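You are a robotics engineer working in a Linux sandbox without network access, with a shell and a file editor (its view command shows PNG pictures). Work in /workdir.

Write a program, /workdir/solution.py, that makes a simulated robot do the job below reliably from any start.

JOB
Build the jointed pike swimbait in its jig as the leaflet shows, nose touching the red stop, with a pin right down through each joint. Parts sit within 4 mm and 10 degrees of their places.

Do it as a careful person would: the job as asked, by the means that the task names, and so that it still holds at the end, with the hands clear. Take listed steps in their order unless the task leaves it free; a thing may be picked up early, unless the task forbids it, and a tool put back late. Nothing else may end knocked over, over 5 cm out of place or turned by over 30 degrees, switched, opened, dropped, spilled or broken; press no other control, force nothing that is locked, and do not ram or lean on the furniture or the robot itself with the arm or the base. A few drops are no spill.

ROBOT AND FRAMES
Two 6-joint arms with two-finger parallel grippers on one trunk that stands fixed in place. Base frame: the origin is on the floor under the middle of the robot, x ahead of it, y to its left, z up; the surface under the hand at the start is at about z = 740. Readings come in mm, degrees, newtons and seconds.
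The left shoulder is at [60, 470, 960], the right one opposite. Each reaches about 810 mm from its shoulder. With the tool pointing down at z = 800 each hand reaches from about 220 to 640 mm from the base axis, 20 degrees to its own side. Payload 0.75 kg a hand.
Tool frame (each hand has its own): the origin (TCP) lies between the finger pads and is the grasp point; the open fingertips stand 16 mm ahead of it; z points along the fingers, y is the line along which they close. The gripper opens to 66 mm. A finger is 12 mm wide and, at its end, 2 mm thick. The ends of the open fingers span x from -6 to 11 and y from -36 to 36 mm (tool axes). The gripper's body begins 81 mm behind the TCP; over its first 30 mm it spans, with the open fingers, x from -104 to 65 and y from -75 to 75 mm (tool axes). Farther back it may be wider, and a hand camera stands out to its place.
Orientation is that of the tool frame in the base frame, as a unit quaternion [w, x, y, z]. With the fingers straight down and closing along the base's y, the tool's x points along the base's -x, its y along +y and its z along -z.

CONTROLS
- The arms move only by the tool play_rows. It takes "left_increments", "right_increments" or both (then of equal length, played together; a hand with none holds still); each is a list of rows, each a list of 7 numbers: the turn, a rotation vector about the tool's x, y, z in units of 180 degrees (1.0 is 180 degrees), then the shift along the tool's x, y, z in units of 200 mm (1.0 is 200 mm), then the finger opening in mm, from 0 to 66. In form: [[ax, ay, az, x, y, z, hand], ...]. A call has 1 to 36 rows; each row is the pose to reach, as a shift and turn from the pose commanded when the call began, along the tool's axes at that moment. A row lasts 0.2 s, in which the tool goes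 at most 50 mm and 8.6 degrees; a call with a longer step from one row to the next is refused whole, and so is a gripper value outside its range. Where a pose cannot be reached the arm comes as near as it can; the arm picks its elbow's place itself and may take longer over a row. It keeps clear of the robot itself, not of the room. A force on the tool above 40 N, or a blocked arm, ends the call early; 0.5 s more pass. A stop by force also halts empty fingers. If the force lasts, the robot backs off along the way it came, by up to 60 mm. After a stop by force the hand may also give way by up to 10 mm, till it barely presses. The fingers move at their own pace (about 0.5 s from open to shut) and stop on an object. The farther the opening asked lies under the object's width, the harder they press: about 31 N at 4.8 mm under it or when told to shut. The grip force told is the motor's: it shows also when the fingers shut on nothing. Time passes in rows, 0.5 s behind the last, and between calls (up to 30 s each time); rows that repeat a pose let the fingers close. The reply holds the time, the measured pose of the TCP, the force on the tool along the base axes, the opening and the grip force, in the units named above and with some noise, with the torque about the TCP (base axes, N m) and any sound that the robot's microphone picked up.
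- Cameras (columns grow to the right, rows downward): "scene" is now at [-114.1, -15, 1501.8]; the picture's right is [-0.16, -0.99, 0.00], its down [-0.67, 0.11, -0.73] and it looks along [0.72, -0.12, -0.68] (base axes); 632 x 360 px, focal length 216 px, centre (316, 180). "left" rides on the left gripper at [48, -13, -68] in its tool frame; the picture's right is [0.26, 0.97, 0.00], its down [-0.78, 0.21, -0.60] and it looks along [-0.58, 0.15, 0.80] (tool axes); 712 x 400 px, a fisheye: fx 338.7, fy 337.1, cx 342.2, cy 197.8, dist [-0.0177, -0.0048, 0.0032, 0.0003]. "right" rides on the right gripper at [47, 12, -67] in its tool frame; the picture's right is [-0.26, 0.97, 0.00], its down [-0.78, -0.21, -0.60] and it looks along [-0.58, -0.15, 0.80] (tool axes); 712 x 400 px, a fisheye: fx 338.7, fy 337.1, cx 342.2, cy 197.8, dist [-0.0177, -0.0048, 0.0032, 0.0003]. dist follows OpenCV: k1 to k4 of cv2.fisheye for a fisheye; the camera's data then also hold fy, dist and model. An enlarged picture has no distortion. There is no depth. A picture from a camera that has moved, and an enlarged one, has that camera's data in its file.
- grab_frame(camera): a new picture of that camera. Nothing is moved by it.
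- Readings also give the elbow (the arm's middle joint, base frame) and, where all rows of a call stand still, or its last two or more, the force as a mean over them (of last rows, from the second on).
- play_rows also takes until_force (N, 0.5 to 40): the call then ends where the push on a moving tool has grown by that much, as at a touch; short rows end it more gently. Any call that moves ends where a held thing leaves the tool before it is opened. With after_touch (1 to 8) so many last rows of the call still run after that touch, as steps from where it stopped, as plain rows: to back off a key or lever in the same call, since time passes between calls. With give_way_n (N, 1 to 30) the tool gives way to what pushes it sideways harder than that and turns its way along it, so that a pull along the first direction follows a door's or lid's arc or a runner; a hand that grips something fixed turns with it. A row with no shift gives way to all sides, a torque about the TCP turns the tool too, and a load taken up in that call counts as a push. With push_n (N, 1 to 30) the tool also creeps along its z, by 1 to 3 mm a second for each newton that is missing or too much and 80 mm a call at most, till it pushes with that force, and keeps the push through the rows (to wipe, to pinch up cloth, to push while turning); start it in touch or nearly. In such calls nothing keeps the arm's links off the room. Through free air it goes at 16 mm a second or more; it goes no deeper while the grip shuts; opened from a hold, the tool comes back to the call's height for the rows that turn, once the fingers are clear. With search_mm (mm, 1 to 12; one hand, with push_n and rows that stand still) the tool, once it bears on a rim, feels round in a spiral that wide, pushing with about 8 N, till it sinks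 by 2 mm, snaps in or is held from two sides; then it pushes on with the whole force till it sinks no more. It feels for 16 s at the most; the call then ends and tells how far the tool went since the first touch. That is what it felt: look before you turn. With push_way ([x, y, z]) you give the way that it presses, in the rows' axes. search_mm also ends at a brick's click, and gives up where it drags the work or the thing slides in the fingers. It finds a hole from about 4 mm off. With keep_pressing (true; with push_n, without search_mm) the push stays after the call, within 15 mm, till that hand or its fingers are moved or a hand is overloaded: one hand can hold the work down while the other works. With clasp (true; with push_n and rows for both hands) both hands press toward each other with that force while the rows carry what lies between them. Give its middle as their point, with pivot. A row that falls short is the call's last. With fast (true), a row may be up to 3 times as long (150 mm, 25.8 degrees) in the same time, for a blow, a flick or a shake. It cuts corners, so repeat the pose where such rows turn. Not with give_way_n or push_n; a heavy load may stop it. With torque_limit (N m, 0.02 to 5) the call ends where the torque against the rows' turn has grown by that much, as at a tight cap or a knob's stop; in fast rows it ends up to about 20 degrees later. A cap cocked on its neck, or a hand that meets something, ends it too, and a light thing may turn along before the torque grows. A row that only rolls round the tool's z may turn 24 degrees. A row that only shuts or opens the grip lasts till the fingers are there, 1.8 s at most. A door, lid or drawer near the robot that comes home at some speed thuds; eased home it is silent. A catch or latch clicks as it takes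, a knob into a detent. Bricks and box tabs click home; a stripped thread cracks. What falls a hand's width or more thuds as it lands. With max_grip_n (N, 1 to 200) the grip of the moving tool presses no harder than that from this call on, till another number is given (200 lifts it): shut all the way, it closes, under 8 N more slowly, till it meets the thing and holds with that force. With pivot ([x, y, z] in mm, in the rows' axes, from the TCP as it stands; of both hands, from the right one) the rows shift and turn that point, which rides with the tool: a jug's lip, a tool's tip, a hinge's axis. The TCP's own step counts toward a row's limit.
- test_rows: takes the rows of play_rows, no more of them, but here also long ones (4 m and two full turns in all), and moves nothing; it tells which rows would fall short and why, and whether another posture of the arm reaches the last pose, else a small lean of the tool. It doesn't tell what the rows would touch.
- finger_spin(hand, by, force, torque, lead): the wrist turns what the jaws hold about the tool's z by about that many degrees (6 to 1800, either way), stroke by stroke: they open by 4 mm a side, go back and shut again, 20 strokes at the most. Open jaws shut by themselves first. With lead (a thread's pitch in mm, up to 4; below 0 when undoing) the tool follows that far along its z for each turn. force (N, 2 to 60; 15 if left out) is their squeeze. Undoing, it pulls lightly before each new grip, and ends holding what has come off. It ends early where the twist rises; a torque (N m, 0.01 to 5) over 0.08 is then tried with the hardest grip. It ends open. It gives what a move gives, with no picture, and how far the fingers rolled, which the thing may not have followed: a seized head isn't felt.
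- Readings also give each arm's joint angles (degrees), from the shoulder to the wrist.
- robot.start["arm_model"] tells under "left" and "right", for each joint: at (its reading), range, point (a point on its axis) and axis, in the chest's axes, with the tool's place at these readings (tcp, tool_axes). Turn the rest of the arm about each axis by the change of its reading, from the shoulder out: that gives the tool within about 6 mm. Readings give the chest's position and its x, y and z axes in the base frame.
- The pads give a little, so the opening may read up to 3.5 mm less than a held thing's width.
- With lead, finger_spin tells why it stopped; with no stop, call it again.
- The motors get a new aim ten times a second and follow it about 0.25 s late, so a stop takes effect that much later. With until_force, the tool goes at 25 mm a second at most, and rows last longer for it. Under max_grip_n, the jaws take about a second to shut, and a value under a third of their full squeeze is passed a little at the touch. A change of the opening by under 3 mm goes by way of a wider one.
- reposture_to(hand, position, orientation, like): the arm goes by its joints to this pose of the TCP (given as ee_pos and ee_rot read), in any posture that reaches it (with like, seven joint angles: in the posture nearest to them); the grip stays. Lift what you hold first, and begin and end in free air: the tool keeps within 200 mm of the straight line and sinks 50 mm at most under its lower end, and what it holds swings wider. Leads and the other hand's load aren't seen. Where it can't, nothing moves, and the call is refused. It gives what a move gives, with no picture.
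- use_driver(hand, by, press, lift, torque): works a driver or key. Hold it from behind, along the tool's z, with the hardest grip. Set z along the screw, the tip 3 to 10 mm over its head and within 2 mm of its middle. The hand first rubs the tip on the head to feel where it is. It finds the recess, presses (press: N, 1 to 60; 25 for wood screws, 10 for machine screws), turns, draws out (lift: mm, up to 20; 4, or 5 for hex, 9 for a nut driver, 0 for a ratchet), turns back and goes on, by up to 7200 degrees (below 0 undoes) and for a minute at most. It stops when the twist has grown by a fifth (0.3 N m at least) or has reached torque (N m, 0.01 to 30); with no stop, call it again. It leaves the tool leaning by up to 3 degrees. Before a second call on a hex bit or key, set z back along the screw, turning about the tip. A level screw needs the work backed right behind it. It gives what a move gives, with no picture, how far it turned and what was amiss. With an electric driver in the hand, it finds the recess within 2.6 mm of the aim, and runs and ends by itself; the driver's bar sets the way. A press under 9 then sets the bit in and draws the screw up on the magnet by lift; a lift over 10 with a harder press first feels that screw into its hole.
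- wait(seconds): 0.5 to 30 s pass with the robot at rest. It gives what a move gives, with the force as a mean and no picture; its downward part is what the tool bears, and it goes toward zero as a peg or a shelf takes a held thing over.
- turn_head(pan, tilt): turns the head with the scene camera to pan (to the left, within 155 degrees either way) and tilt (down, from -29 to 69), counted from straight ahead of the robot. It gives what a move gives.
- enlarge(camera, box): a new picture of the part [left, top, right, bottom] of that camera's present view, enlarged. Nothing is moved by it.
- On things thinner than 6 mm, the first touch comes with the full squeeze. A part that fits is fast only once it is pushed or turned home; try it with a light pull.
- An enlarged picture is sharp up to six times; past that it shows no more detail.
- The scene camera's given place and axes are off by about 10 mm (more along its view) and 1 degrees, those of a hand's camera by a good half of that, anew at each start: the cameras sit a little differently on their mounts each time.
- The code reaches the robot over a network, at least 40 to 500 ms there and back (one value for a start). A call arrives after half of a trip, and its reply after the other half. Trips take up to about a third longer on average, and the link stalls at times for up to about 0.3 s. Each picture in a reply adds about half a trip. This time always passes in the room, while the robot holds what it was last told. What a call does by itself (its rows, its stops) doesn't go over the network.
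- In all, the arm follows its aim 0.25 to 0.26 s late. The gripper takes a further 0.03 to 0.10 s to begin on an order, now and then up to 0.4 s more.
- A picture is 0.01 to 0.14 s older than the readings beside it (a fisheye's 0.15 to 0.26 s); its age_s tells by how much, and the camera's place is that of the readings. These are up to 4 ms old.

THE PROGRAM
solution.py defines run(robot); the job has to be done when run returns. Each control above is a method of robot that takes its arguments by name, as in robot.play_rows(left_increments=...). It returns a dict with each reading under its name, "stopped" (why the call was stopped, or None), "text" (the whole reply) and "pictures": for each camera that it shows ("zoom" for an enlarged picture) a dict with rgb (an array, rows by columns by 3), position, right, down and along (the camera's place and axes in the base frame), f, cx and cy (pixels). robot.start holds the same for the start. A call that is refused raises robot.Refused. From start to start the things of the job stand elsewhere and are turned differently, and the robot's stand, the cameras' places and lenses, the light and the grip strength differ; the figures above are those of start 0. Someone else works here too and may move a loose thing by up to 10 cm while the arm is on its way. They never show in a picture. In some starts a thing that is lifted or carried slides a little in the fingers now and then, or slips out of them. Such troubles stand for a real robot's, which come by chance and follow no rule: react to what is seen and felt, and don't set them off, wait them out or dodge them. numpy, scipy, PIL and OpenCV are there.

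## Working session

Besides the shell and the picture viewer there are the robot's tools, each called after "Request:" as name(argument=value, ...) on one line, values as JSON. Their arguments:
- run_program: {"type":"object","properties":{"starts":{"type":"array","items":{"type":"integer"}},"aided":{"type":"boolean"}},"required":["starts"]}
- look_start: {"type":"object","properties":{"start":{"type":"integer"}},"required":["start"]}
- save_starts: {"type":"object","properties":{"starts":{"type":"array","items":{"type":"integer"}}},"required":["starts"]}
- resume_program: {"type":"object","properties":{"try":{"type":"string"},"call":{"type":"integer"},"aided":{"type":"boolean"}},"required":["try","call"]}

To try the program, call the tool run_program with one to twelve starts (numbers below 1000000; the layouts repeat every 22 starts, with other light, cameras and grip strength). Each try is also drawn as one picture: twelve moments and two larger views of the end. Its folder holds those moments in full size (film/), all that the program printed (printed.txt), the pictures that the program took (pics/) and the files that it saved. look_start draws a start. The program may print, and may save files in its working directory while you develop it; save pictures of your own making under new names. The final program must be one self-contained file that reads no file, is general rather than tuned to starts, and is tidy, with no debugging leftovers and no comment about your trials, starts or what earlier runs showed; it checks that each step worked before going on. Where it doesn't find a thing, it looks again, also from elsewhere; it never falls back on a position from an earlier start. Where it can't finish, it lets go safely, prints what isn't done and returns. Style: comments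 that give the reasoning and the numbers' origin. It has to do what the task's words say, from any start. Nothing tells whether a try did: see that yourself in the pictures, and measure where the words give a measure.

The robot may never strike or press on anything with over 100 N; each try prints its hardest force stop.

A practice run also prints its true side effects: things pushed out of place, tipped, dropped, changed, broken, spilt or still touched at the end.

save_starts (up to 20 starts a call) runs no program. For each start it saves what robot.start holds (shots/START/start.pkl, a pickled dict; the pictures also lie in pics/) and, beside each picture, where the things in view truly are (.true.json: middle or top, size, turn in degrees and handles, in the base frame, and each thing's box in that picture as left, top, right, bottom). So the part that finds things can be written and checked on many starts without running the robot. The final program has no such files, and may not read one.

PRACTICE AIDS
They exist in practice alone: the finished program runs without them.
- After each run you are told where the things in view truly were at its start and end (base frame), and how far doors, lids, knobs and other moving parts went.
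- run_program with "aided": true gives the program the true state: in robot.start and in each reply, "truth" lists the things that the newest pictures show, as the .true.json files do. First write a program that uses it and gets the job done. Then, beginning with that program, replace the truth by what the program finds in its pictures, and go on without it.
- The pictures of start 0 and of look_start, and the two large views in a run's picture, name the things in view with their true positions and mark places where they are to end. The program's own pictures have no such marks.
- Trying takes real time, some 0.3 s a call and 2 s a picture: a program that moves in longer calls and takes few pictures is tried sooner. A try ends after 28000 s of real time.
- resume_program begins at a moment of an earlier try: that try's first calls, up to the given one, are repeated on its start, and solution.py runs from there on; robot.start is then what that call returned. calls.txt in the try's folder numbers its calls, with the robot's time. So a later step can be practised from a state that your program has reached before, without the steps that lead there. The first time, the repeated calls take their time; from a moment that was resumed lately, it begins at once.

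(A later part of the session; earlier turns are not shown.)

View /workdir/pics/m.png

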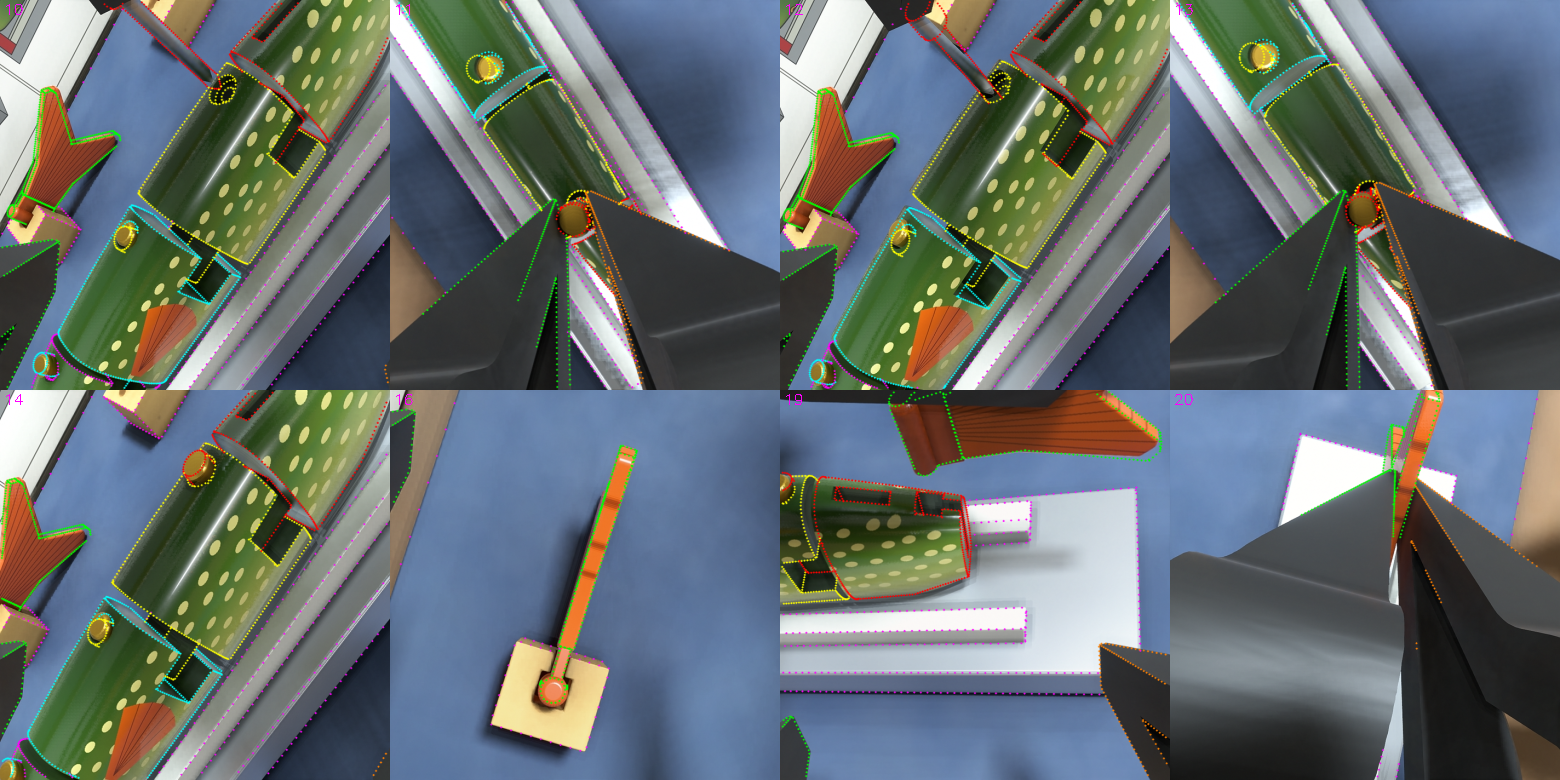

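```bash
cd /workdir && wc -l src/*.py && cat src/a_geometry.py src/c_parts.py
```

```text
  103 src/a_geometry.py
  179 src/b_shape.py
  131 src/c_parts.py
  231 src/d_vision.py
  324 src/e_arm.py
   95 src/f_find.py
  205 src/g_plan.py
  252 src/h_hands.py
  193 src/i_job.py
 1713 total
import collections
import itertools

import cv2
import numpy as np
from scipy.linalg import block_diag
from scipy.spatial import ConvexHull
from scipy.spatial.distance import cdist
from scipy.spatial.transform import Rotation

# ---------------------------------------------------------------------------------------------
# Poses are 4 x 4 matrices, or stacks of them. Lengths are mm; angles are degrees, except in
# rotation vectors. A twist is a shift and a rotation vector, both along the room's axes.
# ---------------------------------------------------------------------------------------------

X, Y, Z = np.eye(3)


def norm(vectors):
    return np.linalg.norm(vectors, axis=-1)


def unit(vectors):
    vectors = np.asarray(vectors, float)
    return vectors / (norm(vectors)[..., None] + 1e-12)


def pose(place=(0, 0, 0), axes=np.eye(3)):
    result = np.zeros(np.broadcast_shapes(np.shape(place)[:-1], np.shape(axes)[:-2]) + (4, 4))
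    result[..., :3, :3], result[..., :3, 3], result[..., 3, 3] = axes, place, 1
    return result


def place_of(frame):
    return frame[..., :3, 3]


def axes_of(frame):
    return frame[..., :3, :3]


def turn(axis, degrees):
    """The rotation about a unit axis, as a 3 x 3 matrix."""
    x, y, z = axis
    cross = np.array([[0, -z, y], [z, 0, -x], [-y, x, 0]])
    angle = np.radians(degrees)[..., None, None]
    return np.eye(3) + np.sin(angle) * cross + (1 - np.cos(angle)) * (cross @ cross)


def spin(vectors):
    return Rotation.from_rotvec(np.reshape(vectors, (-1, 3))).as_matrix().reshape(np.shape(vectors) + (3,))


def rotation_vector(frame):
    return Rotation.from_matrix(axes_of(frame)).as_rotvec()


def angle_between(a, b):
    cosine = (np.sum(axes_of(a) * axes_of(b), (-1, -2)) - 1) / 2
    return np.degrees(np.arccos(np.clip(cosine, -1, 1)))


def angle_of(u, v):
    return np.degrees(np.arccos(np.clip(np.sum(unit(u) * unit(v), -1), -1, 1)))


def inverse(frame):
    return np.linalg.inv(frame)


def carry(frame, points):
    """The points, given in a frame, in the room. A stack of frames takes a list of points."""
    points = np.asarray(points, float)
    place = place_of(frame) if points.ndim == 1 else place_of(frame)[..., None, :]
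    return points @ np.swapaxes(axes_of(frame), -1, -2) + place


def shifted(frame, offset):
    return pose(place_of(frame) + offset, axes_of(frame))


def turned_about(frame, rotation, centre):
    arm = (place_of(frame) - centre)[..., None]
    return pose(centre + (rotation @ arm)[..., 0], rotation @ axes_of(frame))


def twisted(frame, twist, centre):
    return shifted(turned_about(frame, spin(twist[..., 3:]), centre), twist[..., :3])


def twist_between(old, new, point=(0, 0, 0)):
    """The twist that takes one pose to another, about a point given in their own frame."""
    return np.r_[carry(new, point) - carry(old, point), rotation_vector(new @ inverse(old))]


def between(a, b, shares):
    """Poses on the straight way from a to b."""
    return twisted(a, np.asarray(shares)[..., None] * twist_between(a, b), place_of(a))


def grid(*values):
    """All combinations of the values, one flat array for each."""
    return [column.ravel() for column in np.meshgrid(*values, indexing='ij')]


# ---------------------------------------------------------------------------------------------
# The kit, measured in close pictures. Each part's x runs from nose to tail and its z upward.
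# ---------------------------------------------------------------------------------------------

EYE_X = 5.3  # the hole in a tongue, from the tongue's tip
HOLE_X = {'head': 67.0, 'chest': 55.5, 'belly': 50.5}  # the pin's hole over a fork
SEAT_Z = 40.5  # the floor of the recess round that hole, on which the pin's head comes to rest
PIN_HEAD, PIN_LENGTH = 6.0, 42.0
DORSAL_SLOT_X, BEAD_SLOT_X = 28.3, 47.1


def oval(half_width, top, bottom, floor=0.0):
    """A segment's cross-section: a superellipse of power 2.7 with a flat underside."""
    u, v = circle(0, 0, 1, 48).T
    u, v = np.sign(u) * abs(u) ** (2 / 2.7), np.sign(v) * abs(v) ** (2 / 2.7)
    return np.c_[half_width * u, np.maximum((top + bottom + (top - bottom) * v) / 2, floor)]


def segment_shape(name, sections):
    shape, end = Shape(), sections[-1][0]
    shape.loft([ring(oval(*section), 0, x) for x, *section in sections])
    if name != 'head':
        shape.box(0, 15, -5.2, 5.2, 13, 26.9)
        shape.cut(circle(EYE_X, 0, 2.65), 2, 12, 28)
    if name == 'tail':
        shape.cut(rectangle(DORSAL_SLOT_X - 7.7, DORSAL_SLOT_X + 7.7, -2.36, 2.36), 2, 26, 50)
        shape.cut(rectangle(BEAD_SLOT_X - 3.8, BEAD_SLOT_X + 3.8, -3.85, 3.85), 2, 11.3, 50)
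        shape.cut(rectangle(BEAD_SLOT_X, end + 1, -1.78, 1.78), 2, 11.3, 50)
    else:
        shape.cut(rectangle(HOLE_X[name] - 5.8, end + 1, 12, 28), 1, -20, 20)
        shape.cut(circle(HOLE_X[name], 0, 4.15), 2, SEAT_Z, 50)
        shape.cut(circle(HOLE_X[name], 0, 2.05), 2, 3, SEAT_Z)
    return shape.done()


def rod(stations):
    return [ring(circle(0, 0, radius), 2, z) for z, radius in stations]


def pin_shape():
    """Its origin is on top of the head."""
    shape = Shape(0.7)
    shape.loft(rod([(-PIN_HEAD, 3.4), (0.5 - PIN_HEAD, 3.6), (-0.5, 3.6), (0, 3.4)]))
    shape.loft(rod([(6 - PIN_LENGTH, 1.75), (-PIN_HEAD, 1.75)]), rims=())
    shape.loft(rod([(-PIN_LENGTH, 0.4), (3.2 - PIN_LENGTH, 1.9), (6 - PIN_LENGTH, 1.75)]), rims=(0,))  # the barbed point
    return shape.done()


def tail_fin_shape():
    """Its origin is in the middle of the bead."""
    shape = Shape()
    shape.loft(rod([(-10.3, 1.75), (-9.85, 2.8), (-8.8, 3.25), (8.8, 3.25), (9.85, 2.8), (10.3, 1.75)]), rims=(1, 4))
    shape.box(2, 10, -1.2, 1.2, -9, 9)
    shape.prism([[10, -8.4], [25.3, -10.5], [41.3, 0], [25.3, 10.5], [10, 8.4]], 1, -1.84, 1.84)
    lobe = np.array([[25.3, 0], [41.3, 0], [56.3, 17.6], [56.3, 19.8], [53.9, 22.1], [25.3, 10.5]])
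    for side in (-1, 1):
        shape.prism(lobe * [1, side], 1, -1.84, 1.84)
    return shape.done()


def dorsal_fin_shape():
    """Its origin is where the tab meets the blade."""
    shape = Shape()
    shape.box(-7.3, 7.3, -1.6, 1.6, -15, 0)
    shape.prism([[-10.6, 0], [3.1, 16.6], [9.8, 20.4], [12.1, 19.4], [14.3, 11.4], [12.8, 0]], 1, -1.75, 1.75)
    return shape.done()


SHAPES = {
    'head': segment_shape('head', [(0, 4.15, 17.0, 9.95), (7.9, 8.05, 21.7, 4.6), (19.9, 10.35, 26.45, 0.4),
                                   (33.8, 12.4, 32.4, -2.5), (53.6, 13.65, 39.95, -2.2), (73.5, 14.05, 43.2, -2.1)]),
    'chest': segment_shape('chest', [(14.9, 14.0, 43.05, -2.2), (38, 13.9, 44.8, -2.6), (62, 14.0, 45.15, -2.2)]),
    'belly': segment_shape('belly', [(14.9, 14.0, 44.85, -2.4), (35, 13.5, 44.3, -2.4), (57, 12.6, 42.7, -2.4)]),
    'tail': segment_shape('tail', [(15, 12.5, 42.6, -2.3), (36, 10.8, 37.6, -2.3), (56, 8.0, 32.5, 4.5, 7.3)]),
    'pin': pin_shape(),
    'tail fin': tail_fin_shape(),
    'dorsal fin': dorsal_fin_shape(),
}
SEGMENTS = ('head', 'chest', 'belly', 'tail')

# The bench is the board with all that is fixed to it. Its origin is on the floor of the jig's
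# channel at the face of the red stop, its x runs along the channel and its y away from the robot.
TABLE_Z, BOARD_Z, CHANNEL_Z = 740.0, 751.0, 767.6
BOARD = (-213.0, 467.0, -75.4, 165.2)
HOLDERS = {'pin 1': (317.3, 75.2, 23.5), 'pin 2': (352.3, 75.2, 23.5), 'pin 3': (387.3, 75.2, 23.5),
           'tail fin': (77, 114.5, 4.5), 'dorsal fin': (197.5, 115, 7)}


def bench_shape():
    shape, foot = Shape(2.5), BOARD_Z - CHANNEL_Z
    shape.box(-13.8, 272, -35, 35, foot, 0)
    shape.box(-11.4, 0, -23.9, 23.9, 0, 21.6)
    for side in (-1, 1):
        rail = np.array([[14.9, 0], [24.3, 0], [24.3, 9], [16.8, 9], [14.9, 5.5]])
        shape.prism(rail * [side, 1], 0, 0, 237)
    shape.box(299.2, 405.4, 63.1, 87.4, foot, -1.1)  # the pins' rack
    shape.box(64.2, 85.1, 103.5, 127.5, foot, 4.6)  # the tail fin's holder
    shape.box(180.9, 213.1, 103.5, 127.5, foot, 0.7)  # the dorsal fin's holder
    shape.spacing = 8
    shape.box(*BOARD, foot - 1.5, foot)  # of the board, only the blue mat's edge shows well
    return shape.done()


def plain_box(*bounds):
    shape = Shape(1000)
    shape.box(*bounds)
    return shape.done()


def finger_shape(side):
    """A finger in the tool's frame with the gripper shut; only the edges of its last 40 mm are used."""
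    def section(z, x0, x1, inner, outer):
        return ring(rectangle(x0, x1, side * inner, side * outer), 2, z)

    shape, tip, root = Shape(), section(16, -2.4, 7.7, 0, 1), section(-25, -17.2, 15.5, 4.1, 20)
    shape.add_solid([tip, root])
    shape.add_solid([root, section(-32, -19.7, 22.5, 4.1, 23), section(-41, -22, 26.5, 4.1, 25),
                     section(-53, -23, 21.5, 5.1, 26)])
    shape.add_edge(tip)
    for a, b in zip(tip, root):
        shape.add_edge([a, b])
    shape.done()
    for x in (-7.2, 5.9):  # the rim of the opening in its inner face
        shape.add_edge([[1.2, side * 1.85, -2.4], [x, side * 4.1, -25]])
    return shape


BENCH = bench_shape()
FINGERS = {side: finger_shape(side) for side in (-1, 1)}
```

```bash
cd /workdir && cat src/b_shape.py src/d_vision.py
```

```text
# ---------------------------------------------------------------------------------------------
# Shapes: convex solids less convex cuts. A shape tells which of its edges a camera sees.
# ---------------------------------------------------------------------------------------------


def planes_of(points):
    """The faces of the points' hull as rows [normal, offset]; inside, every row gives < 0."""
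    planes = ConvexHull(np.reshape(points, (-1, 3))).equations
    return planes[np.unique(planes.round(4) + 0.0, axis=0, return_index=True)[1]]


def span(planes, starts, ends):
    """The shares of the way from start to end at which each line enters and leaves a solid."""
    first = starts @ planes[:, :3].T + planes[:, 3]
    fall = first - (ends @ planes[:, :3].T + planes[:, 3])
    share = first / np.where(np.abs(fall) < 1e-9, 1e-9, fall)
    inward = fall > -1e-9
    return np.where(inward, share, 0).max(1), np.where(inward, 1, share).min(1)


def circle(u, v, radius, corners=24):
    angles = np.linspace(0, 2 * np.pi, corners, endpoint=False)
    return np.c_[u + radius * np.cos(angles), v + radius * np.sin(angles)]


def rectangle(u0, u1, v0, v1):
    return np.array([[u0, v0], [u1, v0], [u1, v1], [u0, v1]], float)


def ring(outline, axis, level):
    """A flat outline, given in the two other coordinates, set at a level of an axis (0 to 2)."""
    return np.insert(np.asarray(outline, float), axis, level, axis=1)


class Shape:
    SKIN = 0.25  # mm by which solids shrink in the test of sight, so that an edge can't hide itself
    WAYS = unit([way for way in itertools.product((-1, 0, 1), repeat=3) if any(way)])

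    def __init__(self, spacing=1.0):
        self.spacing = spacing
        self.solids, self.cuts, self.skins, self.corners = [], [], [], []
        self.edges = np.zeros((0, 6))

    def dots(self, line, closed):
        """Evenly spaced points on a polyline, each with the line's direction there."""
        line = np.vstack([line, line[:1]]) if closed else np.asarray(line, float)
        run = np.r_[0, np.cumsum(norm(np.diff(line, axis=0)))]
        count = max(1, int(round(run[-1] / self.spacing)))
        at = (np.arange(count) + 0.5) * run[-1] / count
        piece = np.searchsorted(run, at) - 1
        along = unit(line[piece + 1] - line[piece])
        return np.c_[line[piece] + along * (at - run[piece])[:, None], along]

    def add_edge(self, line, closed=False):
        self.edges = np.vstack([self.edges, self.dots(line, closed)])

    def add_solid(self, points):
        self.solids.append(planes_of(points))
        self.corners.append(np.reshape(points, (-1, 3)))

    def block(self, near, far):
        """A convex solid with sharp edges between two rings."""
        self.add_solid([near, far])
        self.add_edge(near, True)
        self.add_edge(far, True)
        for a, b in zip(near, far):
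            self.add_edge([a, b])

    def prism(self, outline, axis, low, high):
        self.block(ring(outline, axis, low), ring(outline, axis, high))

    def box(self, x0, x1, y0, y1, z0, z1):
        self.prism(rectangle(x0, x1, y0, y1), 2, z0, z1)

    def loft(self, rings, rims=(0, -1)):
        """A convex solid with a smooth skin over some rings; those in rims are sharp edges."""
        rings = np.asarray(rings, float)
        self.add_solid(rings)
        for index in rims:
            self.add_edge(rings[index], True)
        for a, b in zip(rings[:-1], rings[1:]):
            count = max(1, int(round(norm(b - a).mean() / self.spacing)))
            points = a + (b - a) * ((np.arange(count) + 0.5) / count)[:, None, None]
            normals = unit(np.cross(np.roll(points, -1, 1) - np.roll(points, 1, 1), b - a))
            self.skins.append(np.concatenate([points, normals], 2))

    def cut(self, outline, axis, low, high):
        """Takes a prism out of the solids given so far."""
        near, far = ring(outline, axis, low), ring(outline, axis, high)
        self.cuts.append(planes_of([near, far]))
        self.add_edge(near, True)
        self.add_edge(far, True)
        self.add_rims(self.dots(near, True), far[0] - near[0])
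        if len(outline) < 12:  # else it stands for a round hole
            for a, b, following in zip(near, far, np.roll(near, -1, 0)):
                self.add_edge([a, b])
                self.add_rims(self.dots([a, b], False), following - a)

    def add_rims(self, dots, sweep):
        """Adds the edges where a wall, swept from a line of dots, comes out through a solid's skin."""
        starts = [dots[:, :3] + step * dots[:, 3:] for step in (-0.05, 0.05)]
        for solid in self.solids:
            (enter0, leave0), (enter1, leave1) = (span(solid, s, s + sweep) for s in starts)
            for share0, share1 in ((enter0, enter1), (leave0, leave1)):
                a, b = starts[0] + share0[:, None] * sweep, starts[1] + share1[:, None] * sweep
                hit = (enter0 < leave0) & (enter1 < leave1) & (share0 > 0) & (share0 < 1) & (norm(b - a) < 0.15)
                self.edges = np.vstack([self.edges, np.c_[(a + b) / 2, unit(b - a)][hit]])

    @staticmethod
    def depth_in(pieces, points):
        """How deep each point lies in any of the convex pieces; outside it is negative."""
        depth = np.full(points.shape[:-1], -np.inf)
        for planes in pieces:
            depth = np.maximum(depth, -(points @ planes[:, :3].T + planes[:, 3]).max(-1))
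        return depth

    def holds(self, points):
        return (self.depth_in(self.solids, points) > -1e-3) & (self.depth_in(self.cuts, points) < 0)

    def done(self):
        """Drops the seams: round a true edge, the part fills neither all, half nor none of a circle."""
        along = self.edges[:, 3:]
        first = unit(np.cross(along, [0.31, 0.57, 0.76]))
        round_it = circle(0, 0, 0.35, 20)
        probes = (self.edges[:, None, :3] + round_it[:, :1] * first[:, None]
                  + round_it[:, 1:] * np.cross(along, first)[:, None])
        filled = self.holds(probes).sum(1)
        self.edges = self.edges[(filled > 1) & (filled < 19) & (abs(filled - 10) > 1)]
        self.reaches = np.array([(corners @ self.WAYS.T).max(0) for corners in self.corners])
        self.corners = np.vstack(self.corners)
        self.surface = np.vstack([self.edges[::3, :3], *(skin[::3, ::3, :3].reshape(-1, 3) for skin in self.skins)])
        self.low, self.high = self.corners.min(0), self.corners.max(0)
        self.centre = (self.low + self.high) / 2
        self.radius = norm(self.corners - self.centre).max()
        return self

    def distance(self, points):
        """A lower bound on each point's distance: each solid counts as cut flat in 26 directions."""
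        along = np.float32(points @ self.WAYS.T)
        return np.min([(along - np.float32(reach)).max(-1) for reach in self.reaches], 0)

    def hides(self, points, eye):
        """Whether the shape lies between each point and the eye."""
        hidden = np.zeros(len(points), bool)
        sight = eye - points
        nearest = np.clip(np.sum((self.centre - points) * sight, 1) / np.sum(sight ** 2, 1), 0, 1)
        close = norm(points + nearest[:, None] * sight - self.centre) < self.radius
        points, margin = points[close], np.array([0, 0, 0, self.SKIN])
        gaps = [span(cut - margin, points, eye[None]) for cut in self.cuts]
        for solid in self.solids:
            enter, leave = span(solid + margin, points, eye[None])
            for share in [enter] + [end for _, end in gaps]:
                blocked = (share >= enter) & (share < leave)
                for begin, end in gaps:
                    blocked &= (share < begin) | (share >= end)
                hidden[close] |= blocked
        return hidden

    def outline(self, eye):
        """Points on edges and on the skins' horizons, each with the way across it as seen from the eye."""
        points, sight = [self.edges[:, :3]], unit(self.edges[:, :3] - eye)
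        across = [np.cross(sight, self.edges[:, 3:])]
        for skin in self.skins:
            facing = np.sum((skin[..., :3] - eye) * skin[..., 3:], -1)
            following = np.roll(facing, -1, 1)
            flips = facing * following < 0
            share = (facing[flips] / (facing[flips] - following[flips]))[:, None]
            horizon = skin[flips] * (1 - share) + np.roll(skin, -1, 1)[flips] * share
            horizon = horizon[self.depth_in(self.cuts, horizon[:, :3]) < 0]
            points.append(horizon[:, :3])
            across.append(horizon[:, 3:])
        points, across = np.vstack(points), np.vstack(across)
        # An edge that points at the eye has no direction in the picture.
        clear = norm(across) > 0.25
        points, across = points[clear], unit(across[clear])
        seen = ~self.hides(points, eye)
        return points[seen], across[seen]



# ---------------------------------------------------------------------------------------------
# Vision: things and cameras are moved till the shapes' outlines lie on the pictures' edges.
# ---------------------------------------------------------------------------------------------


def slack(place, angle, axes=np.eye(3)):
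    """The covariance of a pose that may be off by so many mm and degrees (one number or three each)."""
    both = block_diag(axes, axes)
    return both @ np.diag(np.r_[np.ones(3) * place, np.radians(np.ones(3) * angle)] ** 2) @ both.T


class Thing:
    def __init__(self, shape, frame, doubt=slack(0.1, 0.1)):
        self.shape, self.pose, self.doubt = shape, frame, doubt
        self.pivot = shape.centre

    @property
    def centre(self):
        return carry(self.pose, self.pivot)

    def hides(self, points, eye):
        back = inverse(self.pose)
        return self.shape.hides(carry(back, points), carry(back, eye))

    def distance(self, points):
        return self.shape.distance(carry(inverse(self.pose), points))


class View:
    """A picture with its lens. The pose's axes are the picture's right, down and along."""

    def __init__(self, picture):
        self.rgb = np.asarray(picture['rgb'], np.uint8)
        self.size = np.array(self.rgb.shape[1::-1])
        self.focal = np.array([picture['f'], picture.get('fy') or picture['f']], float)
        self.middle = np.array([picture['cx'], picture['cy']], float) - 0.5
        self.bend = picture['dist'] if picture.get('model') == 'fisheye' else None
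        axes = np.array([picture['right'], picture['down'], picture['along']], float).T
        self.pose = pose(picture['position'], Rotation.from_matrix(axes).as_matrix())
        self.pivot, self.doubt = np.zeros(3), slack(10, 1)
        self.riders = []  # (shape, pose in the camera's frame) of what is fixed to the camera
        # In logarithms a shadow changes the brightness alone, and a colour cast shifts all alike.
        red, green, blue = np.log(self.rgb.astype(np.float32) + 10).transpose(2, 0, 1)
        self.pyramid = [np.dstack([0.25 * (red + green + blue), green - red, (red + green) / 2 - blue])]
        self.fields = {}

    @property
    def centre(self):
        return place_of(self.pose)

    def pixels(self, points):
        local = (points - self.centre) @ axes_of(self.pose)
        if self.bend is None:
            return self.focal * local[..., :2] / np.maximum(local[..., 2:], 1e-3) + self.middle
        off_axis = norm(local[..., :2])[..., None] + 1e-9
        angle = np.arctan2(off_axis, local[..., 2:])
        angle = angle * (1 + sum(k * angle ** (2 * i + 2) for i, k in enumerate(self.bend)))
        return self.focal * angle * local[..., :2] / off_axis + self.middle

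    def rays(self, pixels):
        flat = (np.asarray(pixels, float) - self.middle) / self.focal
        if self.bend is None:
            local = unit(np.concatenate([flat, np.ones_like(flat[..., :1])], -1))
        else:
            angle = bent = norm(flat)[..., None]
            for _ in range(5):
                angle = bent / (1 + sum(k * angle ** (2 * i + 2) for i, k in enumerate(self.bend)))
            local = np.concatenate([unit(flat) * np.sin(angle), np.cos(angle)], -1)
        return local @ axes_of(self.pose).T

    def on_level(self, pixels, height):
        rays = self.rays(pixels)
        return self.centre + rays * (height - self.centre[2]) / np.minimum(rays[..., 2:], -1e-3)

    def shows(self, points, border=3):
        pixels = self.pixels(points)
        return np.all((pixels > border) & (pixels < self.size - 1 - border), -1)

    def pixel_mm(self, point):
        return norm(point - self.centre) / self.focal[0]

    def box_round(self, point, width):
        """The part of this picture that shows a field so many mm wide round a point."""
        half = min(width / 2 / self.pixel_mm(point), self.size[1] / 2 - 1)
        middle = np.clip(self.pixels(point), half, self.size - half)
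        return [int(n) for n in (*(middle - half), *(middle + half))]

    def level(self, index):
        while len(self.pyramid) <= index:
            self.pyramid.append(cv2.pyrDown(self.pyramid[-1]))
        return self.pyramid[index]

    def field(self, index):
        """The edges as two channels, cos and sin of twice their angle, so that either sign counts."""
        if index not in self.fields:
            dx, dy = (cv2.Sobel(self.level(index), cv2.CV_32F, *order, scale=0.25) for order in ((1, 0), (0, 1)))
            xx, yy, xy = (dx * dx).sum(2), (dy * dy).sum(2), (dx * dy).sum(2)
            sharp = np.dstack([xx - yy, 2 * xy]) / (xx + yy + 0.15 ** 2)[..., None]
            self.fields[index] = cv2.GaussianBlur(sharp, (0, 0), 0.8)
        return self.fields[index]

    def unhidden(self, points, others):
        seen = self.shows(points)
        for other in [*others, *(Thing(shape, self.pose @ at) for shape, at in self.riders)]:
            if seen.any():
                seen[seen] = ~other.hides(points[seen], self.centre)
        return seen

    def outline(self, thing, others=()):
        """The thing's outline as far as this picture shows it: points and the ways across them."""
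        points, across = thing.shape.outline(carry(inverse(thing.pose), self.centre))
        points, across = carry(thing.pose, points), across @ axes_of(thing.pose).T
        seen = self.unhidden(points, [other for other in dict.fromkeys(others) if other is not thing])
        return points[seen], across[seen]

    def cover(self, thing):
        """The pixels that the thing's solids cover."""
        mask = np.zeros(self.size[::-1], np.uint8)
        pixels = np.clip(self.pixels(carry(thing.pose, thing.shape.corners)), -1e4, 1e4)
        return cv2.fillConvexPoly(mask, cv2.convexHull(np.int32(pixels.round())), 1) > 0

    def edges_near(self, points, across, index, count=8):
        """Looks across an outline in a picture halved index times. Gives the mm in a pixel at each
        point, and for each pixel up to count away where an edge peaks and how sure it is (0 to 1)."""
        middle = self.pixels(points)
        way = self.pixels(points + 0.1 * across) - middle
        pixel_mm = 0.1 * 2 ** index / norm(way)
        steps = np.arange(-count - 2, count + 3)
        line = middle[:, None] / 2 ** index + steps[:, None] * unit(way)[:, None]
        beside = unit(way)[:, None, ::-1] * [1, -1]
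        colours = sum(cv2.remap(self.level(index), np.float32(line + k * beside), None, cv2.INTER_LINEAR,
                                borderMode=cv2.BORDER_REPLICATE) for k in (-1, 0, 1)) / 3
        change = norm(colours[:, 2:] - colours[:, :-2])
        before, here, after = change[:, :-2], change[:, 1:-1], change[:, 2:]
        peak = (here >= before) & (here > after)
        offsets = steps[2:-2] + peak * 0.5 * (after - before) / (2 * here - before - after + 1e-9)
        # A step of 0.1 in the logarithm is a faint edge; grain stays well below that.
        return pixel_mm, offsets, peak * here ** 2 / (here ** 2 + 0.1 ** 2)

    def match(self, thing, others=(), within=0.35):
        """The share of the thing's visible outline that has an edge within so many mm, and its length."""
        points, across = self.outline(thing, others)
        if len(points) < 5:
            return 0.0, 0.0
        index = max(0, int(np.log2(within / self.pixel_mm(points.mean(0)) / 1.5)))
        pixel_mm, offsets, sure = self.edges_near(points, across, index, 5)
        width = np.maximum(within / pixel_mm, 0.8)[:, None]
        return (sure * np.exp(-0.5 * (offsets / width) ** 2)).max(1).mean(), len(points) * thing.shape.spacing


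def match(views, thing, others=()):
    """The share of the thing's outline that lies on edges, over all views."""
    shares, lengths = np.transpose([view.match(thing, others) for view in views])
    return shares @ lengths / (lengths.sum() + 5)


def beliefs(*items):
    return {item: (item.pose, item.doubt) for item in items}


def fit(views, things, free, reach, obstacles=()):
    """Moves some things and views so that the things' outlines lie on the edges of all views. free
    holds for each of them the pose and covariance believed so far; reach is the first error in mm."""
    slots = {item: slice(6 * i, 6 * i + 6) for i, item in enumerate(free)}
    stiffness = block_diag(*(np.linalg.inv(doubt) for _, doubt in free.values()))
    finest = min(view.pixel_mm(things[0].centre) for view in views)
    rounds = max(0, int(np.ceil(np.log2(reach / 4 / finest))))
    for halvings in [rounds, *range(rounds, -1, -1), 0]:
        parts = []
        for view, thing in itertools.product(views, things):
            points, across = view.outline(thing, [*things, *obstacles])
            if len(points) < 5:
                continue
            index = max(0, int(round(np.log2(finest * 2 ** halvings / view.pixel_mm(points.mean(0))))))
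            pixel_mm, offsets, sure = view.edges_near(points, across, index)
            rows = np.zeros((len(points), len(stiffness)))
            for item, sign in ((thing, 1), (view, -1)):
                if item in slots:
                    rows[:, slots[item]] = sign * np.c_[across, np.cross(points - item.centre, across)]
            # An edge is good to about a pixel and the shapes to 0.2 mm, and such errors run alike
            # along some 6 mm of outline.
            weights = min(1, thing.shape.spacing / 6) / (1 + (0.2 / pixel_mm) ** 2)
            parts.append((rows / pixel_mm[:, None], offsets, sure, weights))
        if not parts:
            return
        rows, offsets, sure, weights = map(np.concatenate, zip(*parts))
        moved = np.concatenate([twist_between(guess, item.pose, item.pivot) for item, (guess, _) in free.items()])
        step = np.zeros(len(moved))
        # Each point is drawn to the edges near it; the range narrows as the outline settles.
        for width in np.geomspace(3.5, 1.2, 10):
            pull = sure * np.exp(-0.5 * ((offsets - (rows @ step)[:, None]) / width) ** 2)
            total = pull.sum(1)
            aim = (pull * offsets).sum(1) / (total + 1e-9)
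            weighted = rows.T * (weights * total / (total + 0.3))
            doubt = np.linalg.inv(weighted @ rows + stiffness)
            step = doubt @ (weighted @ aim - stiffness @ moved)
        for item, slot in slots.items():
            item.pose, item.doubt = twisted(item.pose, step[slot], item.centre), doubt[slot, slot]


def slide(view, things, reach, obstacles=(), rolls=(0,), scales=(1,)):
    """Slides, rolls and scales the things' outline over the picture, up to reach mm. Gives the
    motion in the room, as a pose, that takes them to the best place, and its score."""
    points, across = map(np.vstack, zip(*(view.outline(t, [*things, *obstacles]) for t in things)))
    if len(points) < 5:
        return np.eye(4), 0.0
    centre = points.mean(0)
    grain = max(0.4, min(norm(points - centre).mean() / 30, reach / 8))
    index = max(0, int(round(np.log2(grain / view.pixel_mm(centre)))))
    margin = int(reach / view.pixel_mm(centre) / 2 ** index) + 1
    field, sight = view.field(index), unit(centre - view.centre)
    # Of two places that match alike, as along a rail, the nearer one wins.
    favour = 1 - 0.15 * np.add.outer(*[np.linspace(-1, 1, 2 * margin + 1) ** 2] * 2)
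    best = (-np.inf, None, None)
    for roll, scale in itertools.product(rolls, scales):
        motion = shifted(turned_about(np.eye(4), turn(sight, roll), centre), (centre - view.centre) * (1 / scale - 1))
        pixels = view.pixels(carry(motion, points))
        u, v = unit(view.pixels(carry(motion, points + 0.1 * across)) - pixels).T
        cells = np.round(pixels / 2 ** index).astype(int)
        low, high = cells.min(0), cells.max(0) + 1
        stamp = np.zeros((*(high - low)[::-1], 2), np.float32)
        np.add.at(stamp, tuple((cells - low).T[::-1]), np.c_[u * u - v * v, 2 * u * v])
        window = cv2.warpAffine(field, np.c_[np.eye(2), margin - low], tuple(int(n) for n in high - low + 2 * margin))
        _, score, _, at = cv2.minMaxLoc(cv2.matchTemplate(window, stamp, cv2.TM_CCORR) * favour)
        if score > best[0]:
            best = (score, motion, (np.array(at) - margin) * 2 ** index)
    score, motion, offset = best
    swing = spin(np.cross(sight, view.rays(view.pixels(centre) + offset)))
    return turned_about(motion, swing, view.centre), score / len(points)
```

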